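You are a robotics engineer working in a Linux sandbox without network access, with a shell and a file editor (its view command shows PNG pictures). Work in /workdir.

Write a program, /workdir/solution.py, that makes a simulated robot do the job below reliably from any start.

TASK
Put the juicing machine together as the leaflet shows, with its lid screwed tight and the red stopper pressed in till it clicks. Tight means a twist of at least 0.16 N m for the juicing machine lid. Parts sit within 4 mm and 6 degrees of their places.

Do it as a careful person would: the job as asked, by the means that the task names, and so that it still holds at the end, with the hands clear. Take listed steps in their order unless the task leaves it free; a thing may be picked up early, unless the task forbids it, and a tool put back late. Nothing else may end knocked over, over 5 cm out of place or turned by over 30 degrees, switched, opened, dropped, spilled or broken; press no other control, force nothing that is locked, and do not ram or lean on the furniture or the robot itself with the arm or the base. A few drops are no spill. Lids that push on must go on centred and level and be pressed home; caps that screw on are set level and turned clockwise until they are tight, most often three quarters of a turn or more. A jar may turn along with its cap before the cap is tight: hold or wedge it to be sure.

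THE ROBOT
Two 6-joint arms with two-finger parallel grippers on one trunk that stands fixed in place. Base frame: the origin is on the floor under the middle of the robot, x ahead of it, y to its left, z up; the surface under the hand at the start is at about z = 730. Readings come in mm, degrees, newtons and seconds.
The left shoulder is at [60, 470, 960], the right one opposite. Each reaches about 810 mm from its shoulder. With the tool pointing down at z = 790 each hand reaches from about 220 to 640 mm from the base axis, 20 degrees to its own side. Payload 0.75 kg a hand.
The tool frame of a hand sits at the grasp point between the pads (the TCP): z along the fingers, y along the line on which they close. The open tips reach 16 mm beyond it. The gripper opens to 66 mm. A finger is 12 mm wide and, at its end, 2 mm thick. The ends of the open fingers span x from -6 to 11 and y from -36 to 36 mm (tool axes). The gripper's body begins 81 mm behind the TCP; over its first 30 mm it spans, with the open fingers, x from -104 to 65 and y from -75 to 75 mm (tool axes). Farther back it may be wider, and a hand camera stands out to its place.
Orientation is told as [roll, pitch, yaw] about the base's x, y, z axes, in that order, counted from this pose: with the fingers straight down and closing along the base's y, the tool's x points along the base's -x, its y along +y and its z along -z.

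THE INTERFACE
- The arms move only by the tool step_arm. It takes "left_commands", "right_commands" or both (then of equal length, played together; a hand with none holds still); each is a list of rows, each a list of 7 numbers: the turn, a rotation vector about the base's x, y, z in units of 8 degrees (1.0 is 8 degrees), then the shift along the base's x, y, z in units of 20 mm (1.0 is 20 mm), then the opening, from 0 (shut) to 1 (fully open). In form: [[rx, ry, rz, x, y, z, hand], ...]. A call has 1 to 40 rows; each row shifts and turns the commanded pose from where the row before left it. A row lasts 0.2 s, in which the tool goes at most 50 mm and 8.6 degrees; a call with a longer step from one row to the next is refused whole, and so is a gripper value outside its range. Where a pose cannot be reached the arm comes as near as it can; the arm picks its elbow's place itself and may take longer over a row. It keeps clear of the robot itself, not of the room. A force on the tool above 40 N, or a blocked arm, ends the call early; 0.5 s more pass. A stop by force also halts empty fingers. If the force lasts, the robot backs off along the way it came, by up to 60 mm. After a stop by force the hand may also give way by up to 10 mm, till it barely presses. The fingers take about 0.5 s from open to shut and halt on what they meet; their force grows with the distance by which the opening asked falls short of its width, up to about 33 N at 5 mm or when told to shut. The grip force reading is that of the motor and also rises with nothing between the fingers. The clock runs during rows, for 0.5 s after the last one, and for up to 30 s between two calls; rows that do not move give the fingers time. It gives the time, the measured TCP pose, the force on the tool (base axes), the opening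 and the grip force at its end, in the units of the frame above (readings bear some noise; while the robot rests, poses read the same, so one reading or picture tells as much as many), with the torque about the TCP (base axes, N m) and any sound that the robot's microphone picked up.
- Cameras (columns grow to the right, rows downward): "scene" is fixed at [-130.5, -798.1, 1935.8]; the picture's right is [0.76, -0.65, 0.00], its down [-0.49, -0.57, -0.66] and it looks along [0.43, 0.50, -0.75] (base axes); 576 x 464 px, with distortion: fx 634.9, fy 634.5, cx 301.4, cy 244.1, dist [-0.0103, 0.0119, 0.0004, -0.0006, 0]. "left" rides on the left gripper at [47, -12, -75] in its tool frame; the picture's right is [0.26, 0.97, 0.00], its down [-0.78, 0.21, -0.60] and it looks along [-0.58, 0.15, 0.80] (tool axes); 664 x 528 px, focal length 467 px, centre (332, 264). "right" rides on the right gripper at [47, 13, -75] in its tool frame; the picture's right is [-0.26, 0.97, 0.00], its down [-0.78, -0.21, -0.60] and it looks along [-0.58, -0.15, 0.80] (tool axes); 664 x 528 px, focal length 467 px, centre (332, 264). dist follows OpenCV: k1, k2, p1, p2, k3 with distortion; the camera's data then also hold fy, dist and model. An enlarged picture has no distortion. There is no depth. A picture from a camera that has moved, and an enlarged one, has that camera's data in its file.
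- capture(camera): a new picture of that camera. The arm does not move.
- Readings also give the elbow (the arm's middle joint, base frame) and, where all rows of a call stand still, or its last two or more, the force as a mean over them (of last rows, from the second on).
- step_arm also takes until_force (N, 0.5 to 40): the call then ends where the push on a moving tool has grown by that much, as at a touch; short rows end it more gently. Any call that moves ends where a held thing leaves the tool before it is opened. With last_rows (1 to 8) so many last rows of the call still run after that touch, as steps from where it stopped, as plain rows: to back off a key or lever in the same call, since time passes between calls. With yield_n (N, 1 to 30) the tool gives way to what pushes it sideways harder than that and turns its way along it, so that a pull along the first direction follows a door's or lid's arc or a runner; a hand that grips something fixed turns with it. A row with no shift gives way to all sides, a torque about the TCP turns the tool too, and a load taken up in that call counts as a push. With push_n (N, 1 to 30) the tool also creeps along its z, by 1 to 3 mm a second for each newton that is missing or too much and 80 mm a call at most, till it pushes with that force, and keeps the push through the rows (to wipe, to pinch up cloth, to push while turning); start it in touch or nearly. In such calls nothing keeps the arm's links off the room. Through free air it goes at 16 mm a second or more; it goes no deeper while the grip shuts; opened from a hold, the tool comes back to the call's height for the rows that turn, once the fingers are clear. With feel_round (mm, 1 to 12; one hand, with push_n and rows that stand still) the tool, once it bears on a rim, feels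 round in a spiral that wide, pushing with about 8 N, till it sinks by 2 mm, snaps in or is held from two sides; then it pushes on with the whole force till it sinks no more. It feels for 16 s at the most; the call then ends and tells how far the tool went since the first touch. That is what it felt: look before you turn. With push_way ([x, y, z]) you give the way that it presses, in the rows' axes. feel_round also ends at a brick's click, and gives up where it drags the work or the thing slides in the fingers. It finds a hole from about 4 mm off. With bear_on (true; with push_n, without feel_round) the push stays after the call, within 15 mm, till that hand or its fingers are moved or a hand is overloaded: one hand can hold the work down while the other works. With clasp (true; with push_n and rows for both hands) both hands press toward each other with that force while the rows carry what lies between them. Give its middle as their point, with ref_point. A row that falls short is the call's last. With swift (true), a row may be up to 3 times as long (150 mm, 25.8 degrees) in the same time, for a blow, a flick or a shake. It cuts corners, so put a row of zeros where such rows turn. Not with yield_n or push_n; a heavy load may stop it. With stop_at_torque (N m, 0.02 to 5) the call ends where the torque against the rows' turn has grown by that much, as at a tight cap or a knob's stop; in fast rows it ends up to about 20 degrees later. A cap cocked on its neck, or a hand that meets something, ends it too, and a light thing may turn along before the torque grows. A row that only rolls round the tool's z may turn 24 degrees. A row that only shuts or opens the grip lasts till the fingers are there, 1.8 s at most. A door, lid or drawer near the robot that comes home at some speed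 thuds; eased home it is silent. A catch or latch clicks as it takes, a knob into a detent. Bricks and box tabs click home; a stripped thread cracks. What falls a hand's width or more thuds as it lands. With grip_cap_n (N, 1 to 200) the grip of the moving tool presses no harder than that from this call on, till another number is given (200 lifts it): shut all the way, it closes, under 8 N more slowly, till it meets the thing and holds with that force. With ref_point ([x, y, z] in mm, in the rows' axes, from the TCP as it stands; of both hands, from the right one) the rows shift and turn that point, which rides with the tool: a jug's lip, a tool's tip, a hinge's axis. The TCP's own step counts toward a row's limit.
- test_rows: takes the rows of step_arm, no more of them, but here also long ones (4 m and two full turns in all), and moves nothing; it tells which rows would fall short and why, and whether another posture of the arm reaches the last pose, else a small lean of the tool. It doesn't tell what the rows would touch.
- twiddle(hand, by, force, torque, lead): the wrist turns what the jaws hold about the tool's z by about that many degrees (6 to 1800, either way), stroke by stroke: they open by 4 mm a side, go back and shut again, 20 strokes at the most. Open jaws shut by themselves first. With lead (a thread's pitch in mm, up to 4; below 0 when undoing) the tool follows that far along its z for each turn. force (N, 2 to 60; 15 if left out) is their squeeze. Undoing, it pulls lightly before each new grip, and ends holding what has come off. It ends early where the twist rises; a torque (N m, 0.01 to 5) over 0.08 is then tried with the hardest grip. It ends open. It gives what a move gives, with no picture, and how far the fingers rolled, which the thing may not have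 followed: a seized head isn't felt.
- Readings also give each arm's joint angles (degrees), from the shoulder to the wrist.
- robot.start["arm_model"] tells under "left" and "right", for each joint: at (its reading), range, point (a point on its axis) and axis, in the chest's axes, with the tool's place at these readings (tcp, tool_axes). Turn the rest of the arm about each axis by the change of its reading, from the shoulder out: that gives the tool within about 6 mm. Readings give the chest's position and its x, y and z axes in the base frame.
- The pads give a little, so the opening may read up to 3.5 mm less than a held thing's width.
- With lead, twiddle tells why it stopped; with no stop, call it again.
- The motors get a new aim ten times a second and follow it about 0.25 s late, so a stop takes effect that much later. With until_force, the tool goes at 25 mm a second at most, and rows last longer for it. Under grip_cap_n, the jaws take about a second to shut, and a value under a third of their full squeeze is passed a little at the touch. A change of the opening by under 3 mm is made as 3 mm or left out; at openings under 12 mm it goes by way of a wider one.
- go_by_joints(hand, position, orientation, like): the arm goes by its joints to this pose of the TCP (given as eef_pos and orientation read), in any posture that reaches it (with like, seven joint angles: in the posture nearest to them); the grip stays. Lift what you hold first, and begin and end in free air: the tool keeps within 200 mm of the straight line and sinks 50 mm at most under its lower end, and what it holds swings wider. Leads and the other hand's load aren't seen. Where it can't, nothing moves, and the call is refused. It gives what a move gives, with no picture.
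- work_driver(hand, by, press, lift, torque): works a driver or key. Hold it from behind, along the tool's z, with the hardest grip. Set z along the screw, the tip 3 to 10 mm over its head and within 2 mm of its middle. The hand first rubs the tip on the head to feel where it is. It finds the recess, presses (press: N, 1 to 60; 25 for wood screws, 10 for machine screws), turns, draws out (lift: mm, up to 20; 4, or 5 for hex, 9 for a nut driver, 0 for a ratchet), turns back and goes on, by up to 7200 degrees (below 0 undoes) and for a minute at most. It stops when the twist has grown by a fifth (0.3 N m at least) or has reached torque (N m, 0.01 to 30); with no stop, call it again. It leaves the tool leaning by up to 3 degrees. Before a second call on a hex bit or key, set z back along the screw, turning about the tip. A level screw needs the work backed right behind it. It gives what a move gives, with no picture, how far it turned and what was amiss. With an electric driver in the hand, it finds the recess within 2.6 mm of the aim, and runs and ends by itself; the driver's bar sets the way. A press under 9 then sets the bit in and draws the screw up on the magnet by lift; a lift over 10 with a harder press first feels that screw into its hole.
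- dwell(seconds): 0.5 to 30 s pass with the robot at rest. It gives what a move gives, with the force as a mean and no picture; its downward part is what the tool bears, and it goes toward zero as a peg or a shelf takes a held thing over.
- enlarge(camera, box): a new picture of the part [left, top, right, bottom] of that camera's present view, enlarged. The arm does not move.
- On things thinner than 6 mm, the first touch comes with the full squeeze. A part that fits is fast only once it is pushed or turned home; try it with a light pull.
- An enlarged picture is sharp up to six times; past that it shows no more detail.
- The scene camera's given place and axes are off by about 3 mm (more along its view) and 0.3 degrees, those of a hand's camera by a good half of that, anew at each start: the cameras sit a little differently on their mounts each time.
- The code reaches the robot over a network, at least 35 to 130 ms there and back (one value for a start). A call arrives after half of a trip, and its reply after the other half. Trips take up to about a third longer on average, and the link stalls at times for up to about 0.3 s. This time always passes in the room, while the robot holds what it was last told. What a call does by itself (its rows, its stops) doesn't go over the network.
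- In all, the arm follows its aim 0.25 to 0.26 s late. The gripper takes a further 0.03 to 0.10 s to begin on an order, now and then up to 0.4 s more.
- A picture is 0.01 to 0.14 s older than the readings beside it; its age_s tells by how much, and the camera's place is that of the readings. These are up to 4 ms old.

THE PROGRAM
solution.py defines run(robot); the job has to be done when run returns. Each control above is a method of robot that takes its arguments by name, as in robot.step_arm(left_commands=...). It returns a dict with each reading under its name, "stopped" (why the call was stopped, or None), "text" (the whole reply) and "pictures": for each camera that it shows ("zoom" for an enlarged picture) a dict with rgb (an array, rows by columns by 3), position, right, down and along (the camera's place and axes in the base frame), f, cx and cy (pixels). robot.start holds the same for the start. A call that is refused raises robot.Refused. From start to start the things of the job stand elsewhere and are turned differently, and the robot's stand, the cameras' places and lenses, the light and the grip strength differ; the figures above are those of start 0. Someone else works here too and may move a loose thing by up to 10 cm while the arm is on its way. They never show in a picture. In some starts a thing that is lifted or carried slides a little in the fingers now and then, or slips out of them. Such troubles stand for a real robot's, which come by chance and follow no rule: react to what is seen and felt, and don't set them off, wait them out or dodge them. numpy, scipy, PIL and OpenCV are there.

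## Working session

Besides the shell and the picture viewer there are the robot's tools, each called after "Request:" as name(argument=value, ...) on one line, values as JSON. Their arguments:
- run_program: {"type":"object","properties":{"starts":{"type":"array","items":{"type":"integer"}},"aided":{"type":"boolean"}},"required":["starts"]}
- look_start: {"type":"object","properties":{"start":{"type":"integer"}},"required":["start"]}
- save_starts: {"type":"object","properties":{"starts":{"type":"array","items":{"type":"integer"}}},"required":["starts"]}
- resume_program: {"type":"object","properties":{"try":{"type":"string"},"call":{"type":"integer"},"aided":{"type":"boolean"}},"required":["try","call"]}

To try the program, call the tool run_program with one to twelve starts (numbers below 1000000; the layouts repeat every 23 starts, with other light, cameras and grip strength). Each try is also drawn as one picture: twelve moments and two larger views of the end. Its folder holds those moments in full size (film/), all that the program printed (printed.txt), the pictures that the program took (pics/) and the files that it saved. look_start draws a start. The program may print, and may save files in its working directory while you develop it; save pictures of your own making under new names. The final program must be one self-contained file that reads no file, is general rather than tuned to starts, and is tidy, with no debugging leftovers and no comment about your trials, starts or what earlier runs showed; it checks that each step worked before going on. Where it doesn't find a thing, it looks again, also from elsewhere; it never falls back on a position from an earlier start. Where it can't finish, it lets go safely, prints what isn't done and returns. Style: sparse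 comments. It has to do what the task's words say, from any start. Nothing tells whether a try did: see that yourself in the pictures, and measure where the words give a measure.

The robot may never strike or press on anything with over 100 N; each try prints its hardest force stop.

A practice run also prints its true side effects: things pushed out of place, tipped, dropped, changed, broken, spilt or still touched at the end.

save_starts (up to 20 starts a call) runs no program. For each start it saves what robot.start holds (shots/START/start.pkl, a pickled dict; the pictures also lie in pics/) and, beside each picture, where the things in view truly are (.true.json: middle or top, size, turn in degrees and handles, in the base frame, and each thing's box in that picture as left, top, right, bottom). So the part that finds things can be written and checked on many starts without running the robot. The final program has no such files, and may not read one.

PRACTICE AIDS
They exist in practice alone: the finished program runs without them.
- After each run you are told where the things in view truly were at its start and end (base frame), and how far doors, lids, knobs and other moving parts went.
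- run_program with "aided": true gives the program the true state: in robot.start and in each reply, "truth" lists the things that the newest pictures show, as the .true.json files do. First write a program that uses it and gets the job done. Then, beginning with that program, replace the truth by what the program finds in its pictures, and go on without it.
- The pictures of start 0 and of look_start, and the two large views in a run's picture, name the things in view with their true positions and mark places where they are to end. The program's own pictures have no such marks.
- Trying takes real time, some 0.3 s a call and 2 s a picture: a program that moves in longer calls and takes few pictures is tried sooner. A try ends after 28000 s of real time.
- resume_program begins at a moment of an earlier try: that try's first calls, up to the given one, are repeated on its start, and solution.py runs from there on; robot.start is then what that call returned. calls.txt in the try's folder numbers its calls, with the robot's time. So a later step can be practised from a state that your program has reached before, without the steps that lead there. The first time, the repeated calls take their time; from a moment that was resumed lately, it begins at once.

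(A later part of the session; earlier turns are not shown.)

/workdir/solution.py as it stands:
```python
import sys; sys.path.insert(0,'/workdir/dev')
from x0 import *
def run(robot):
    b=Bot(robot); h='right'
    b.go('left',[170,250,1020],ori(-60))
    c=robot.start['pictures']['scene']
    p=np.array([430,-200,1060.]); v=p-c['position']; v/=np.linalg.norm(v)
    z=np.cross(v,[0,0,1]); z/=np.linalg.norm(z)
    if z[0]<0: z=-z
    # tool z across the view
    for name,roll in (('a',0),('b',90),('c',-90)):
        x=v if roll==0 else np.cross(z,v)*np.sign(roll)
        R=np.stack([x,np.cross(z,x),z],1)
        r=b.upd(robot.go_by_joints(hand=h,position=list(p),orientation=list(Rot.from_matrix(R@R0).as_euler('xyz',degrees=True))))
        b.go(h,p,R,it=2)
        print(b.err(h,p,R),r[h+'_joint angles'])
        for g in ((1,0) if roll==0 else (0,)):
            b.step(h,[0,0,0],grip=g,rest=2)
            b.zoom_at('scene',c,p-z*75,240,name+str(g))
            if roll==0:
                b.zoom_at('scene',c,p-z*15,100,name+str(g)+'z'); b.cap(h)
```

View /tmp/a.png

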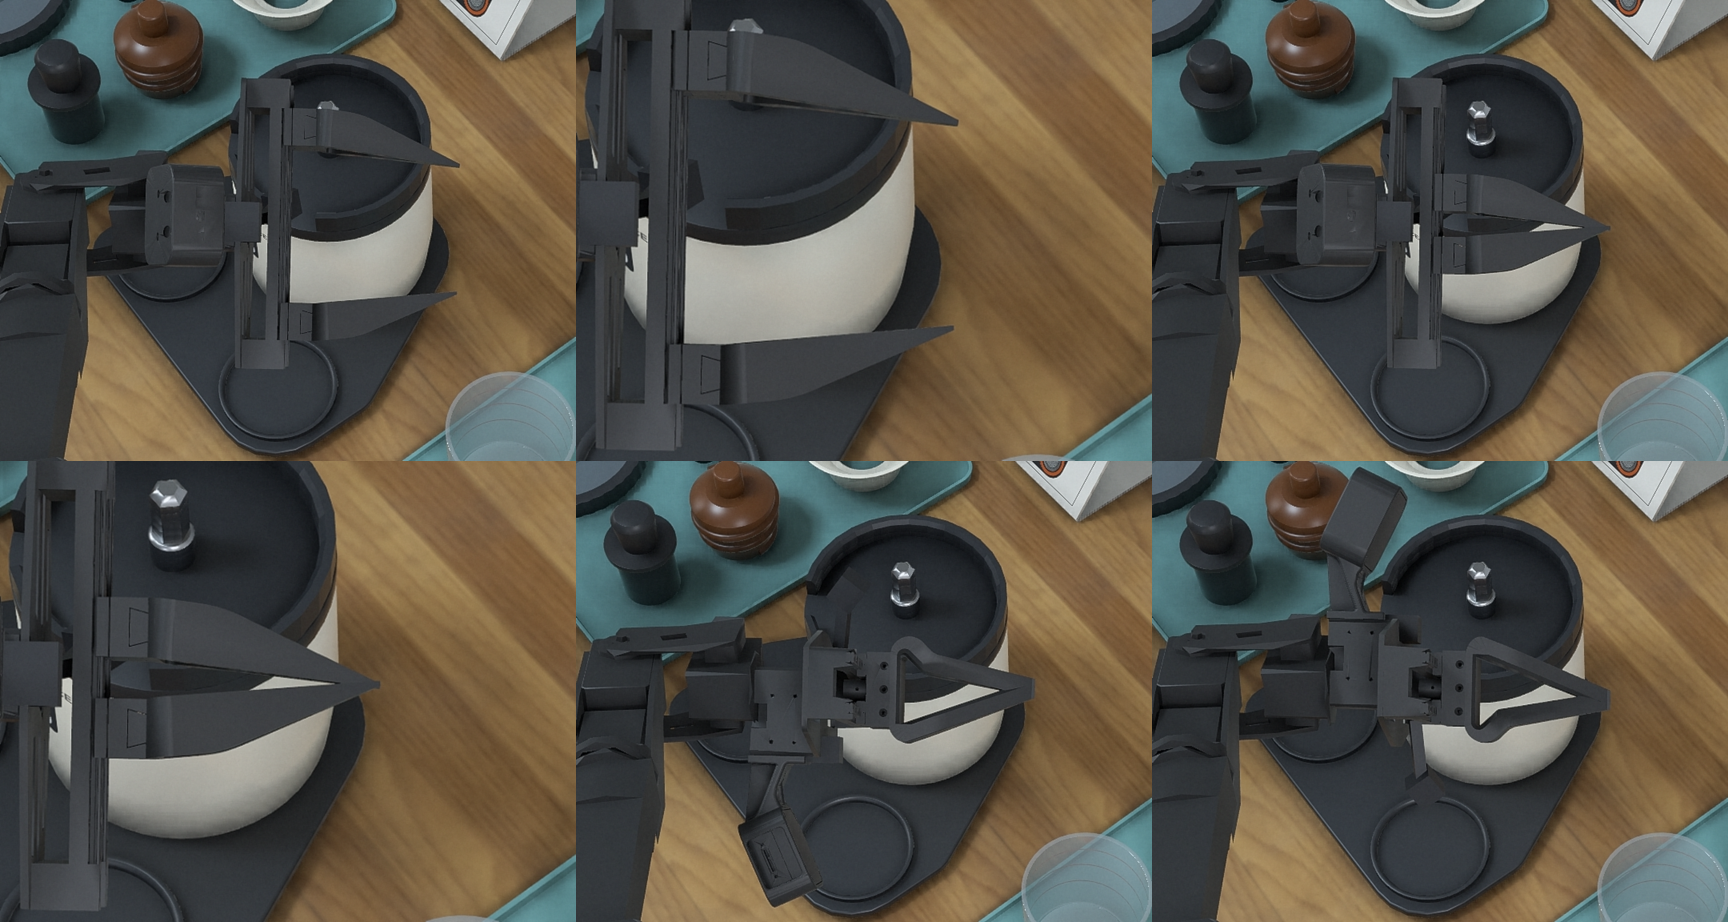

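```bash
cd /workdir/dev
cat > p1_geometry.py <<'E'
"""Assembles the juicing machine in the order of its leaflet.

Every part is a known shape whose edges are fitted to the pictures. One Kalman filter holds the
poses of all parts together with the errors of the two arms and of the cameras, so that each
picture, from whichever camera, tells where the hands and the parts really are.
Lengths are in mm; angles are in degrees, except in twists, which turn by radians.
"""
import cv2
import numpy as np
from scipy.spatial import ConvexHull
from scipy.spatial.transform import Rotation

TABLE, TRAY = 730.0, 735.0
UP = np.array([0.0, 0.0, 1.0])
DOWN_POSE = np.diag([-1.0, 1.0, -1.0])
DEG = np.pi / 180


# ---------------------------------------------------------------- geometry

def turn(vector):
    return Rotation.from_rotvec(vector).as_matrix()


def about(axis, angle):
    return turn(np.eye(3)["xyz".index(axis)] * angle * DEG)


def frame(point=(0, 0, 0), axes=np.eye(3)):
    pose = np.eye(4)
    pose[:3, :3], pose[:3, 3] = axes, point
    return pose


def inverse(pose):
    return frame(-pose[:3, :3].T @ pose[:3, 3], pose[:3, :3].T)


def carry(pose, points):
    return np.asarray(points, float) @ pose[:3, :3].T + pose[:3, 3]


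def twisted(pose, twist):
    """The pose shifted by twist[:3] and turned about its own origin by twist[3:]."""
    return frame(pose[:3, 3] + twist[:3], turn(twist[3:]) @ pose[:3, :3])


def twist_between(start, end):
    spin = Rotation.from_matrix(end[:3, :3] @ start[:3, :3].T).as_rotvec()
    return np.r_[end[:3, 3] - start[:3, 3], spin]


def shifted(pose, by):
    return frame(pose[:3, 3] + by, pose[:3, :3])


def norm(vector):
    return float(np.linalg.norm(vector))


def unit(vector):
    return np.asarray(vector, float) / max(norm(vector), 1e-9)


def bearing(vector):
    return float(np.arctan2(vector[1], vector[0]) / DEG)


def wrapped(angle):
    return (angle + 180) % 360 - 180


def tilt_of(pose):
    return float(np.arccos(np.clip(pose[2, 2], -1, 1)) / DEG)


def polar(radius, angle, z=0.0):
    return np.array([radius * np.cos(angle * DEG), radius * np.sin(angle * DEG), z])


def lever(offset):
    """Carries a twist over to a point that lies at this offset from its centre."""
    x, y, z = offset
    matrix = np.eye(6)
    matrix[:3, 3:] = [[0, z, -y], [-z, 0, x], [y, -x, 0]]
    return matrix


def both(axes):
    return np.kron(np.eye(2), axes)


def spread(mm, degrees):
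    return np.r_[np.ones(3) * mm, np.ones(3) * np.multiply(degrees, DEG)]


class Lathe:
    """A surface of revolution about an upright axis, given by its (radius, height) profile."""

    def __init__(self, profile, at=(0, 0), opaque=True):
        self.profile = np.array(profile, float)
        self.at = np.r_[at[:2], 0.0]
        self.opaque = opaque

    def hides(self, eye, rays, ends):
        eye = eye - self.at
        (r0, z0), (r1, z1) = self.profile[:-1].T, self.profile[1:].T
        z1 = np.where(abs(z1 - z0) < 0.02, z0 + 0.02, z1)
        slope = (r1 - r0) / (z1 - z0)
        start, rate = r0 + slope * (eye[2] - z0), slope * rays[:, 2:]
        a = (rays[:, :2] ** 2).sum(1)[:, None] - rate ** 2
        b = (rays[:, :2] @ eye[:2])[:, None] - start * rate
        square = b * b - a * (eye[:2] @ eye[:2] - start ** 2)
        root, a = np.sqrt(np.maximum(square, 0)), np.where(abs(a) < 1e-9, 1e-9, a)
        hit = np.zeros(len(rays), bool)
        for t in ((-b - root) / a, (-b + root) / a):
            z = eye[2] + t * rays[:, 2:]
            hit |= ((square > 0) & (t > 0) & (t < ends[:, None]) & ((z - z0) * (z - z1) <= 0)).any(1)
        return hit

    def distance(self, points):
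        local = points - self.at
        flat = np.stack([np.hypot(local[:, 0], local[:, 1]), local[:, 2]], 1)[:, None] - self.profile[:-1]
        side = np.diff(self.profile, axis=0)
        along = np.clip((flat * side).sum(2) / (side ** 2).sum(1), 0, 1)
        return np.sqrt(((flat - along[..., None] * side) ** 2).sum(2).min(1))

    def corners(self):
        return np.array([polar(r, a, z) + self.at for r, z in self.profile for a in range(0, 360, 30)])


class Hull:
    """A convex solid."""

    def __init__(self, points, margin=0.0):
        self.points = np.array(points, float)
        self.planes = np.unique(ConvexHull(self.points).equations.round(5), axis=0)
        self.margin = margin
        self.opaque = True

    def hides(self, eye, rays, ends):
        height = self.planes[:, :3] @ eye + self.planes[:, 3] - self.margin
        rate = rays @ self.planes[:, :3].T
        t = -height / np.where(abs(rate) < 1e-9, 1e-9, rate)
        enter = np.where(rate <= -1e-9, t, -np.inf).max(1)
        leave = np.where(rate > -1e-9, t, np.inf).min(1)
        return (enter < np.minimum(leave, ends)) & (enter > 0)

    def distance(self, points):
        return (points @ self.planes[:, :3].T + self.planes[:, 3]).max(1)

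    def corners(self):
        return self.points


def box(xs, ys, zs, angle=0.0):
    return np.array([[x, y, z] for x in xs for y in ys for z in zs], float) @ about("z", angle).T


def box_edges(xs, ys, zs, angle=0.0):
    points = box(xs, ys, zs, angle)
    pairs = [(0, 4), (1, 5), (2, 6), (3, 7), (4, 5), (6, 7), (4, 6), (5, 7)]
    return [points[list(pair)] for pair in pairs]


class Shape:
    """Solids, and the edges that show in pictures: rings, straight lines and outlines of cones.

    A ring is (radius, height[, x, y[, from angle, to angle]]), a cone (r0, z0, r1, z1[, x, y]).
    """

    def __init__(self, solids, rings=(), cones=(), lines=()):
        self.solids = solids
        self.rings = [tuple(ring) + (0, 0, 0, 360)[len(ring) - 2:] for ring in rings]
        self.cones = [tuple(cone) + (0, 0)[len(cone) - 4:] for cone in cones]
        self.lines = [np.array(line[i:i + 2], float) for line in lines for i in range(len(line) - 1)]
        self.corners = np.concatenate([solid.corners() for solid in solids])
        self.middle = (self.corners.min(0) + self.corners.max(0)) / 2
        self.size = np.linalg.norm(self.corners - self.middle, axis=1).max()
        self.height = self.corners[:, 2].max()
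        self.radius = np.hypot(*self.corners[:, :2].T).max()

    def edges(self, eye, step):
        """Points about one step apart on all edges seen from the eye, with tangents and edge numbers."""
        pieces = []
        for radius, z, x, y, first, last in self.rings:
            count = max(int((last - first) * DEG * radius / step), int((last - first) / 24), 2)
            angle = (first + (np.arange(count) + 0.5) / count * (last - first)) * DEG
            cos, sin = np.cos(angle), np.sin(angle)
            pieces.append((np.stack([x + radius * cos, y + radius * sin, z + 0 * cos], 1),
                           np.stack([-sin, cos, 0 * cos], 1)))
        lines = list(self.lines)
        for r0, z0, r1, z1, x, y in self.cones:
            away = eye[:2] - (x, y)
            ratio = (r0 + (r1 - r0) / (z1 - z0) * (eye[2] - z0)) / max(norm(away), 1e-6)
            for side in (-1, 1):
                angle = bearing(away) + side * np.arccos(np.clip(ratio, -1, 1)) / DEG
                ends = np.array([polar(r0, angle, z0), polar(r1, angle, z1)]) + (x, y, 0)
                lines.append(ends if abs(ratio) < 0.97 else ends[[0, 0]])
        for start, end in lines:
            count = int(norm(end - start) / step)
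            along = (np.arange(count)[:, None] + 0.5) / max(count, 1)
            pieces.append((start + along * (end - start), np.tile(unit(end - start), (count, 1))))
        numbers = np.concatenate([np.full(len(piece[0]), i) for i, piece in enumerate(pieces)])
        return np.concatenate([p[0] for p in pieces]), np.concatenate([p[1] for p in pieces]), numbers

    def hides(self, pose, eye, points, slack=2.5):
        """Which of the points this shape hides from the eye."""
        back = inverse(pose)
        eye = carry(back, eye)
        rays = carry(back, points) - eye
        length = np.linalg.norm(rays, axis=1)
        along = np.clip(rays @ (self.middle - eye) / length ** 2, 0, 1)
        near = np.linalg.norm(eye + along[:, None] * rays - self.middle, axis=1) < self.size + 5
        hidden = np.zeros(len(points), bool)
        if near.any():
            for solid in self.solids:
                if solid.opaque:
                    hidden[near] |= solid.hides(eye, rays[near], 1 - slack / length[near])
        return hidden

    def distance(self, pose, points):
        local = carry(inverse(pose), points)
        result = np.linalg.norm(local - self.middle, axis=1) - self.size
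        near = result < 40
        if near.any():
            result[near] = np.min([solid.distance(local[near]) for solid in self.solids], axis=0)
        return result
E
cat > p2_shapes.py <<'E'
# ---------------------------------------------------------------- the parts

DECK = 141.0
JUICE_SIDE, PULP_SIDE = 215.0, 145.0
SPOUT_RADIUS, SPOUT_TOP = 107.0, 30.0
RING_RADIUS, PLATE_TOP = 125.0, 10.0


def rounded_rectangle(half_x, half_y, z, corner):
    return [[(x, -half_y + corner, z), (x, half_y - corner, z)] for x in (-half_x, half_x)] + \
           [[(-half_x + corner, y, z), (half_x - corner, y, z)] for y in (-half_y, half_y)]


def base_shape():
    half = [(-153, 105), (-148, 117), (-136, 122), (-54, 122), (59, 64), (72, 48), (78, 22)]
    outline = half + [(x, -y) for x, y in half[::-1]]
    seats = [tuple(polar(RING_RADIUS, side)[:2]) for side in (JUICE_SIDE, PULP_SIDE)]
    solids = [Hull([(x, y, z) for x, y in outline for z in (0, PLATE_TOP)]),
              Lathe([(62, 10), (67, 25), (70, 60), (70.5, 130), (70.5, DECK), (10, DECK), (10, 156), (7.5, 157),
                     (7.5, 183), (0, 186)]),
              Lathe([(70.5, DECK), (70.5, 156), (66, 156), (66, DECK)], opaque=False)]
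    solids += [Lathe([(43, 10), (43, 14), (39.5, 14), (39.5, 10)], at) for at in seats]
    rings = [(70.5, 130), (7.5, 183), (10, 155.5)]
    rings += [(r, 156, 0, 0, *span) for r in (66, 70.5) for span in ((-133, 133), (158, 202))]
    rings += [(r, z, *at) for at in seats for r, z in ((42.5, 13), (39.5, 13))]
    lines = [[(x, y, z) for x, y in outline + outline[:1]] for z in (1, 9)]
    return Shape(solids, rings, [(70, 62, 70.5, 128), (7.3, 158, 7.3, 182), (10, 143, 10, 155)], lines)


def bowl_shape():
    pulp, juice = ((64, 114), (-10, 10), (2, 22), PULP_SIDE), ((64, 97), (-9, 9), (2, 18), JUICE_SIDE)
    x, y, _ = polar(SPOUT_RADIUS, JUICE_SIDE)
    solids = [Lathe([(15, 0), (63, 0), (65, 85), (61.5, 85), (60, 8), (15, 8), (15, 0)], opaque=False),
              Hull(box(*pulp)), Hull(box(*juice)),
              Lathe([(7, 0), (11, 0), (11, SPOUT_TOP), (7, SPOUT_TOP), (7, 0)], (x, y))]
    rings = [(65, 85), (61.5, 85), (63, 0), (15, 8), (11, SPOUT_TOP, x, y), (7, SPOUT_TOP, x, y), (11, 0, x, y)]
    return Shape(solids, rings, [(63, 0, 65, 85), (11, 0, 11, SPOUT_TOP, x, y)], box_edges(*pulp) + box_edges(*juice))


def cage_shape():
    hoops = [Lathe([(53, 53), (58, 53), (58, 62), (53, 62), (53, 53)]),
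             Lathe([(47, 0), (56, 0), (56, 8), (47, 8), (47, 0)])]
    bars = Lathe([(54, 8), (56, 53)], opaque=False)
    return Shape(hoops + [bars], [(58, 62), (53, 61), (53, 53), (58, 53), (56, 8), (47, 8), (56, 0), (47, 0)])


CUP_PROFILE = [(0, 0), (36.5, 0), (43, 95), (40, 95), (33.7, 3), (0, 3)]
SHAPES = {
    "base": base_shape(),
    "beaker": Shape([Lathe(CUP_PROFILE, opaque=False)],
                    [(43, 95), (40, 95), (41.5, 72.5), (40.1, 51.5), (38.6, 30), (36.5, 0)], [(36.5, 0, 43, 95)]),
    "cup": Shape([Lathe(CUP_PROFILE)], [(43, 95), (40, 95), (36.5, 0)], [(36.5, 0, 43, 95)]),
    "sieve": Shape([Lathe([(0, 0), (25, 0), (38, 17), (38.5, 27), (46, 27), (46, 31), (35.5, 31), (35, 18),
                           (23.5, 2.5), (0, 2.5)])],
                   [(46, 31), (35.5, 31), (46, 27), (35, 18), (38, 17), (25, 0)], [(25, 0, 37, 16)]),
    "bowl": bowl_shape(),
    "seal": Shape([Lathe([(10.5, 0), (15, 0), (15, 5), (19, 5), (19, 19), (10.5, 19), (10.5, 0)])],
                  [(19, 19), (10.5, 19), (19, 5), (10.5, 0)], [(19, 5, 19, 19)]),
    "cage": cage_shape(),
    "strainer": Shape([Lathe([(30, 0), (39, 0), (39, 8), (50, 68), (59.5, 68), (59.5, 74), (48.5, 74), (48.5, 68),
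                              (37, 8), (30, 8), (30, 0)])],
                      [(59.3, 74), (48.6, 74), (59.5, 68), (48.5, 68), (39, 8), (39, 0)], [(39, 8, 50, 68)]),
    "auger": Shape([Lathe([(0, 0), (26, 0), (33, 30), (34, 49), (20, 57), (10.5, 57), (10.5, 78), (0, 80)])],
                   [(10.5, 78), (10.5, 57), (34, 49), (26, 0)], [(10.5, 58, 10.5, 78)]),
    "lid": Shape([Lathe([(66, 0), (70.5, 0), (70.5, 15), (60, 15), (66, 0)]),
                  Lathe([(60, 15), (27, 15), (27, 81), (24, 81), (24, 12)], opaque=False)],
                 [(70.2, 15), (59.8, 15), (70.3, 0), (27, 80), (24, 80), (27, 15)], [(27, 15, 27, 80)]),
    "hopper": Shape([Lathe([(28, 0), (30.5, 0), (30.5, 17), (55, 43), (53, 44), (28, 18), (23, 17.5), (23, 14),
                            (28, 14), (28, 0)])],
                    [(54.6, 43.3), (23, 17.5), (30.5, 0), (28, 0)], [(30.5, 0, 30.5, 16), (31, 17, 55, 43)]),
    "pusher": Shape([Lathe([(0, 0), (22, 0), (22, 52), (28, 52), (28, 56), (14, 57), (17, 84.5), (13, 89.5),
                            (0, 90)])],
                    [(28, 56), (28, 52), (17, 84.5), (13, 89.5), (14, 57), (22, 1)],
                    [(22, 1, 22, 52), (14, 57, 17, 84.5)]),
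    "stopper": Shape([Lathe([(0, 0), (7, 0), (7, 14), (11, 14), (11, 30), (9, 32), (0, 32)])],
                     [(7, 0.5), (11, 14), (10.5, 31)], [(7, 1, 7, 14), (11, 14, 11, 30)]),
    "tray": Shape([Hull(box((-175, 175), (-160, 160), (0, 5)))],
                  lines=rounded_rectangle(175, 160, 9, 20) + rounded_rectangle(172, 157, 9, 20)),
}


def finger_shape(side):
    sections = [(16, -6, 7, 0, 2.5), (-40, -23, 24, 5, 24), (-50, -27, 28, 6, 26), (-71, -20, 20, 7, 26)]
    return Shape([Hull([(x, side * y, z) for z, x0, x1, y0, y1 in sections for x in (x0, x1) for y in (y0, y1)], 2.0)])


FINGERS = {side: finger_shape(side) for side in (-1, 1)}
PALM = Shape([Hull(box((-22, 30), (-75, 75), (-100, -71)), 2.0), Hull(box((-42, 28), (-32, 32), (-215, -100)), 2.0),
              Hull(box((-118, -42), (-24, 24), (-152, -108)), 2.0)])
LINK = Shape([Hull(box((-28, 28), (-32, 32), (-20, 320)))])
E
cat > p3_vision.py <<'E'
# ---------------------------------------------------------------- pictures

class Picture:
    """A picture with its edge maps. Its pose has x to the right, y down and z along the view."""
    BINS = 8

    def __init__(self, data):
        self.f, self.centre = float(data["f"]), np.array([data["cx"], data["cy"]]) - 0.5
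        axes = np.stack([data["right"], data["down"], data["along"]], 1)
        self.pose = frame(data["position"], Rotation.from_matrix(axes).as_matrix())
        self.rgb = np.ascontiguousarray(data["rgb"][..., :3])
        if data.get("dist") is not None:
            lens = np.array([[self.f, 0, self.centre[0]], [0, data.get("fy", self.f), self.centre[1]], [0, 0, 1]])
            plain = np.array([[self.f, 0, self.centre[0]], [0, self.f, self.centre[1]], [0, 0, 1]])
            self.rgb = cv2.undistort(self.rgb, lens, np.array(data["dist"], float), None, plain)
        self.size = np.array(self.rgb.shape[1::-1])
        level = cv2.GaussianBlur(np.log(self.rgb.astype(np.float32) + 25), (0, 0), 1.0)
        gx, gy = (cv2.Sobel(level, -1, i, 1 - i, scale=1 / 8) for i in (1, 0))
        self.tensor = np.dstack([(gx * gx).sum(2), (gx * gy).sum(2), (gy * gy).sum(2)])
        self.grain = max(float(np.sqrt(np.median(self.tensor[..., 0] + self.tensor[..., 2]))), 0.004)
        self.ridges, self.maps = None, {}

    def project(self, pose, points):
        local = (points - pose[:3, 3]) @ pose[:3, :3]
        depth = np.maximum(local[..., 2], 1e-3)
        return self.centre + self.f * local[..., :2] / depth[..., None], local[..., 2]

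    def rays(self, pose, pixels):
        flat = (np.asarray(pixels, float) - self.centre) / self.f
        return np.concatenate([flat, np.ones(flat.shape[:-1] + (1,))], -1) @ pose[:3, :3].T

    def inside(self, pixels, border=4):
        return ((pixels > border) & (pixels < self.size - 1 - border)).all(-1)

    def quality(self, strength):
        over = np.maximum(strength - 1.2 * self.grain, 0)
        return over / (over + 2.0 * self.grain)

    def crossings(self, pixels, normals, reach):
        """Offsets and qualities of the edges that cross each normal."""
        offsets = np.arange(-reach - 1, reach + 1.1, 1.0)
        along = normals[:, ::-1] * (1, -1)
        tensor = 0
        for slide in (-1.5, 0, 1.5):
            at = ((pixels + slide * along)[:, None] + offsets[:, None] * normals[:, None]).astype(np.float32)
            tensor = tensor + cv2.remap(self.tensor, at[..., 0], at[..., 1], cv2.INTER_LINEAR) / 3
        nx, ny = normals[:, :1], normals[:, 1:]
        across = tensor[..., 0] * nx * nx + 2 * tensor[..., 1] * nx * ny + tensor[..., 2] * ny * ny
        strength = np.sqrt(np.maximum(across - 4 * (tensor[..., 0] + tensor[..., 2] - across), 0))
        before, here, after = strength[:, :-2], strength[:, 1:-1], strength[:, 2:]
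        peak = (here >= before) & (here > after)
        fine = (after - before) / np.maximum(4 * here - 2 * before - 2 * after, 1e-9)
        quality = self.quality(here) * peak
        best = np.argsort(-quality, axis=1)[:, :4]
        return np.take_along_axis(offsets[1:-1] + fine * peak, best, 1), np.take_along_axis(quality, best, 1)

    def edge_map(self, blur):
        """For each direction, how near each pixel is to an edge; texture counts for little."""
        if self.ridges is None:
            xx, xy, yy = np.moveaxis(self.tensor, 2, 0)
            angle = 0.5 * np.arctan2(2 * xy, xx - yy)
            strength = np.sqrt(np.hypot(xx - yy, 2 * xy))
            rows, columns = np.indices(strength.shape, np.float32)
            dx, dy = np.cos(angle), np.sin(angle)
            thin = np.ones(strength.shape, bool)
            for way in (-1, 1):
                thin &= strength >= cv2.remap(strength, columns + way * dx, rows + way * dy, cv2.INTER_LINEAR)
            weight, place = self.quality(strength) * thin, angle / np.pi * self.BINS
            half = self.BINS / 2
            self.ridges = [weight * np.clip(1.6 - abs((place - k + half) % self.BINS - half) * 1.2, 0, 1)
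                           for k in range(self.BINS)]
        if blur not in self.maps:
            maps = np.array([cv2.GaussianBlur(ridge, (0, 0), blur) for ridge in self.ridges]) * (blur * 2.5)
            maps = np.minimum(maps, 1.0)
            maps -= maps.mean(0)
            maps[:, [0, -1]] = maps[:, :, [0, -1]] = 0
            self.maps[blur] = maps
        return self.maps[blur]

    def match(self, pixels, normals, blur):
        """Edge evidence at the pixels (any leading axes) for edges with these normals."""
        maps = self.edge_map(blur)
        bins = np.round(np.arctan2(normals[..., 1], normals[..., 0]) / np.pi * self.BINS).astype(np.int32) % self.BINS
        x = np.clip(pixels[..., 0] + 0.5, 0, self.size[0] - 1).astype(np.int32)
        y = np.clip(pixels[..., 1] + 0.5, 0, self.size[1] - 1).astype(np.int32)
        return maps.ravel()[(bins * self.size[1] + y) * self.size[0] + x]


class Edges:
    """The visible edge points of some bodies in one picture, and how they move with each body."""

    def __init__(self, picture, eye, bodies, screens, spacing=5.0, border=4):
        rows = []
        for owner, (shape, pose) in enumerate(bodies):
            middle = carry(pose, shape.middle)
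            away = norm(middle - eye[:3, 3])
            pixel, depth = picture.project(eye, middle)
            if away > 2 * shape.size and (depth < 0 or not picture.inside(pixel, -2 * picture.f * shape.size / depth)):
                continue
            step = max(spacing * max(away, 100) / picture.f, 0.8)
            points, tangents, numbers = shape.edges(carry(inverse(pose), eye[:3, 3]), step)
            rows.append(np.c_[carry(pose, points), tangents @ pose[:3, :3].T, np.full(len(points), owner), numbers,
                              np.full(len(points), step), np.tile(pose[:3, 3], (len(points), 1))])
        rows = np.concatenate(rows) if rows else np.zeros((0, 12))
        pixels, depth = picture.project(eye, rows[:, :3])
        rows = rows[(depth > 30) & picture.inside(pixels, border)]
        for shape, pose in screens:
            if len(rows):
                rows = rows[~shape.hides(pose, eye[:3, 3], rows[:, :3])]
        self.points, self.owner, self.number = rows[:, :3], rows[:, 6].astype(int), rows[:, 7].astype(int)
        self.pixels, self.depth = picture.project(eye, self.points)
        flat = (self.pixels - picture.centre) / picture.f
        slope = (eye[:3, :2].T - flat[:, :, None] * eye[:3, 2]) * (picture.f / self.depth)[:, None, None]
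        tangents = np.einsum("nij,nj->ni", slope, rows[:, 3:6])
        length = np.linalg.norm(tangents, axis=1) + 1e-9
        self.normals = tangents[:, ::-1] * (1, -1) / length[:, None]
        self.scale = picture.f / self.depth
        self.length = rows[:, 8] * length / self.scale
        self.by_body = np.concatenate([slope, np.cross((self.points - rows[:, 9:])[:, None], slope)], 2)
        self.by_eye = -np.concatenate([slope, np.cross((self.points - eye[:3, 3])[:, None], slope)], 2)


def search(picture, edges, motion, rng, keep=6):
    """Likely values of unit-normal unknowns that shift the edge points by motion (points, 2, unknowns)."""
    chosen = rng.permutation(len(motion))[:450]
    pixels, normals = edges.pixels[chosen].astype(np.float32), edges.normals[chosen]
    flat = motion[chosen].reshape(2 * len(chosen), -1)
    _, sizes, ways = np.linalg.svd(flat / np.sqrt(len(chosen)), full_matrices=False)
    ways, sizes = ways[sizes > 0.25], sizes[sizes > 0.25]
    if not len(sizes) or sizes[0] < 1.2:
        return [np.zeros(motion.shape[2])]
    shift = (flat @ ways.T).T.astype(np.float32)
    count = 4000 if sizes[0] > 12 else 700
    tries = rng.normal(size=(count, len(sizes))) * np.where(sizes > 0.2 * sizes[0], 1.2, 0.5)
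    tries[0] = 0
    for blur in [6, 6, 3, 3, 1.5, 1.5, 1.5][0 if sizes[0] > 12 else 2 if sizes[0] > 4 else 4:]:
        at = pixels + (tries.astype(np.float32) @ shift).reshape(len(tries), -1, 2)
        score = picture.match(at, normals, blur).mean(1) - 0.002 * (tries ** 2).sum(1)
        best = []
        for i in np.argsort(-score)[:300]:
            if all(norm((tries[i] - other) * sizes) > 1.5 * blur for other in best):
                best.append(tries[i])
                if len(best) == 12:
                    break
        best = np.array(best)
        parents = best[(len(best) * rng.random(600) ** 2).astype(int)]
        tries = np.r_[best, parents + rng.normal(size=parents.shape) * np.minimum(0.45 * blur / sizes, 0.5)]
    return [np.zeros(motion.shape[2])] + list(best[:keep] @ ways)


def settle(picture, edges, motion, start, prior, widths=(2.0, 1.4, 1.0, 0.8), reach=6):
    """Fits the edge points to the picture's edges, from this start, against a unit-normal prior at `prior`.

    Returns the unknowns, their information matrix, each point's support and the fit's merit.
    """
    rate = np.einsum("ni,nik->nk", edges.normals, motion)
    offsets, quality = picture.crossings(edges.pixels + motion @ start, edges.normals, reach)
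    offsets = offsets + (rate @ start)[:, None]
    # Neighbouring points share the model's error, so a stretch of edge counts as one reading.
    noise = (0.3 ** 2 + (0.22 * edges.scale) ** 2) * np.maximum(20 / np.maximum(edges.length, 0.05), 1)
    values = start
    for width in np.repeat(widths, 2):
        width = np.hypot(width, 0.22 * edges.scale)[:, None]
        weights = quality * np.exp(-0.5 * ((offsets - (rate @ values)[:, None]) / width) ** 2)
        share = weights / (weights.sum(1, keepdims=True) + 0.2)
        information = np.eye(len(start)) + rate.T @ (rate * (share.sum(1) / noise)[:, None])
        values = np.linalg.solve(information, prior + rate.T @ ((share * offsets).sum(1) / noise))
    support = weights.max(1)
    merit = (support * np.minimum(edges.length * edges.scale, 8)).sum() / 12 - 0.5 * norm(values - prior) ** 2
    return values, information, support, merit
E
cat > devlib.py <<'E'
"""loads the parts of the solution into one namespace for offline work"""
import glob,os,pickle,sys,time
HERE=os.path.dirname(os.path.abspath(__file__))
for _f in sorted(glob.glob(HERE+'/p[0-9]_*.py')): exec(compile(open(_f).read(),_f,'exec'),globals())
cv2.setNumThreads(1)
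np.set_printoptions(precision=2,suppress=True,linewidth=170)
NAMES={'juicing machine base':'base','pulp cup':'cup','juice beaker':'beaker','froth sieve':'sieve','juicing bowl':'bowl','shaft seal':'seal','wiper cage':'cage','strainer basket':'strainer','juicing auger':'auger','feed hopper':'hopper','food pusher':'pusher','juicing machine lid':'lid','spout stopper':'stopper','juicing machine fittings tray':'trayR','juicing machine parts tray':'trayL'}
OFFS={'base':(37.5,0,0),'bowl':(19,9.5,0)}
def true_pose(t):
    n=NAMES[t['name']]; R=about('z',t['yaw']+90)
    z=t['foot_top_z'][0]
    if z==735: z=TRAY
    return frame(np.array([*t['centre'][:2],z])+R@OFFS.get(n,(0,0,0)),R)
def shape_of(n): return SHAPES['tray' if n.startswith('tray') else n]
def read_pose(r,h): return frame(r[h+'_eef_pos'],Rotation.from_euler('xyz',r[h+'_orientation'],degrees=True).as_matrix()@DOWN_POSE)
def load(d,c):
    c=dict(c); c['rgb']=cv2.imread(d+'/'+c['file'])[...,::-1]; return Picture(c)
def draw(pic,E,sup=None,s=1,gamma=.7):
    im=(255*(pic.rgb[...,::-1]/255.)**gamma).astype(np.uint8); im=cv2.resize(im,None,fx=s,fy=s,interpolation=cv2.INTER_CUBIC)
    for i,u in enumerate(E.pixels):
        q=1 if sup is None else min(1,sup[i]*2)
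        cv2.circle(im,tuple(np.round(((u+.5)*s-.5)*16).astype(int)),12,(0,int(255*q),255 if q<.6 else 0),-1,cv2.LINE_AA,4)
    return im
def tile(ims,cols,f='/tmp/a.png',s=1):
    h=max(i.shape[0] for i in ims); w=max(i.shape[1] for i in ims); rows=(len(ims)+cols-1)//cols
    W=np.zeros((h*rows,w*cols,3),np.uint8)
    for j,i in enumerate(ims): W[j//cols*h:j//cols*h+i.shape[0],j%cols*w:j%cols*w+i.shape[1]]=i
    cv2.imwrite(f,cv2.resize(W,None,fx=s,fy=s,interpolation=cv2.INTER_AREA))
E
cat > c1.py <<'E'
from devlib import *
rng=np.random.default_rng(0)
def fit_cam(pic,c,eye,sig,free=0.0):
    names=[NAMES[n] for n in c['truth'] if n in NAMES and 'stopper' not in n]
    bodies=[(shape_of(NAMES[n]),true_pose(t)) for n,t in c['truth'].items() if n in NAMES and 'stopper' not in n]
    h=c['cam']
    def screens(eye):
        if h=='scene': return bodies
        tool=eye@inverse(pic.pose)@read_pose(c['r'],h); g=c['r'][h+'_finger_gap']
        return bodies+[(FINGERS[s],tool@frame((0,s*g/2,0))) for s in(-1,1)]+[(PALM,tool)]
    E=Edges(pic,eye,bodies,screens(eye))
    if len(E.points)<30: return None
    M=E.by_eye*sig
    best=None
    for s in search(pic,E,M,rng):
        e=twisted(eye,s*sig); tot=s.copy()
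        for it in range(2):
            E=Edges(pic,e,bodies,screens(e))
            if len(E.points)<10: m=-1e9;break
            v,I,sup,m=settle(pic,E,E.by_eye*sig,0*s,-tot)
            tot+=v; e=twisted(e,v*sig)
        if best is None or m>best[0]: best=(m,e,I,sup,tot)
    m,e,I,sup,tot=best
    E=Edges(pic,e,bodies,screens(e)); v,I,sup,m=settle(pic,E,E.by_eye*sig,0*tot,-tot,(1,.8))
    return dict(eye=twisted(e,v*sig),cov=np.linalg.inv(I)*np.outer(sig,sig),E=E,sup=sup,merit=m,names=names,bodies=bodies,e0=e)
if __name__=='__main__':
    d='../runs/009_start18'; L=pickle.load(open(d+'/log.pkl','rb')); ims=[]
    for c in L[14::8][:12]:
        t0=time.time(); pic=load(d,c); r=fit_cam(pic,c,pic.pose,spread(6,3))
        tw=twist_between(pic.pose,r['eye']); sd=np.sqrt(np.diag(r['cov']))
        print(c['file'],tw[:3],tw[3:]/DEG,sd[:3],sd[3:]/DEG,len(r['sup']),r['sup'].mean().round(2),round(time.time()-t0,2),pic.grain)
        ims.append(draw(pic,r['E'],r['sup']))
    tile(ims,3)
E
python3 c1.py
```

```text
k015_left.png [ 5.72  4.14 -0.9 ] [ 0.61  2.13 -2.8 ] [0.22 0.16 0.23] [0.02 0.03 0.01] 1644 0.39 0.53 0.018862314522266388
k023_left.png [ 6.73 20.1  -0.84] [-3.39  2.54 -2.23] [0.49 0.43 0.28] [0.06 0.09 0.07] 888 0.21 0.4 0.015953034162521362
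k031_left.png [ 7.12 11.44 -0.63] [-1.83  0.82 -2.5 ] [0.31 0.32 0.33] [0.05 0.07 0.08] 979 0.18 0.41 0.015942882746458054
k039_left.png [ 3.43  0.83 -4.04] [-0.95  1.84 -2.39] [0.2  0.09 0.16] [0.02 0.04 0.02] 1115 0.43 0.43 0.0180584117770195
k047_left.png [ 5.31  1.03 -0.89] [ 0.05  2.01 -2.19] [0.2  0.31 0.25] [0.06 0.05 0.03] 826 0.47 0.38 0.01696115918457508
k055_left.png [ 3.89 -1.16 -2.04] [-0.08  1.5  -1.94] [0.48 0.61 0.6 ] [0.14 0.13 0.1 ] 488 0.49 0.32 0.01490745134651661
k063_right.png [ 5.52 -0.98 -1.7 ] [-3.86 -2.72  7.43] [0.16 0.08 0.17] [0.01 0.04 0.01] 1718 0.4 0.51 0.020266767591238022
k071_right.png [-6.65 -2.06 -7.8 ] [-1.81 -2.98  7.16] [0.19 0.26 0.18] [0.04 0.03 0.03] 1299 0.5 0.45 0.01969933696091175
k079_right.png [ 4.91 -0.96 -1.91] [-4.41 -4.07  7.11] [0.2  0.14 0.17] [0.01 0.03 0.03] 1654 0.33 0.54 0.018859179690480232
k087_right.png [ 3.56  0.92 -4.97] [-1.79 -2.6   6.76] [0.22 0.17 0.24] [0.05 0.06 0.03] 1337 0.31 0.43 0.01852809637784958
k095_right.png [-9.87  7.08 -5.81] [-4.9  -2.12  7.86] [0.21 0.3  0.27] [0.08 0.05 0.04] 704 0.55 0.31 0.018524564802646637
k103_right.png [-2.47  2.51 -8.23] [-2.59 -5.99  5.7 ] [0.4  0.2  0.38] [0.03 0.07 0.04] 546 0.43 0.39 0.021800590679049492
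```

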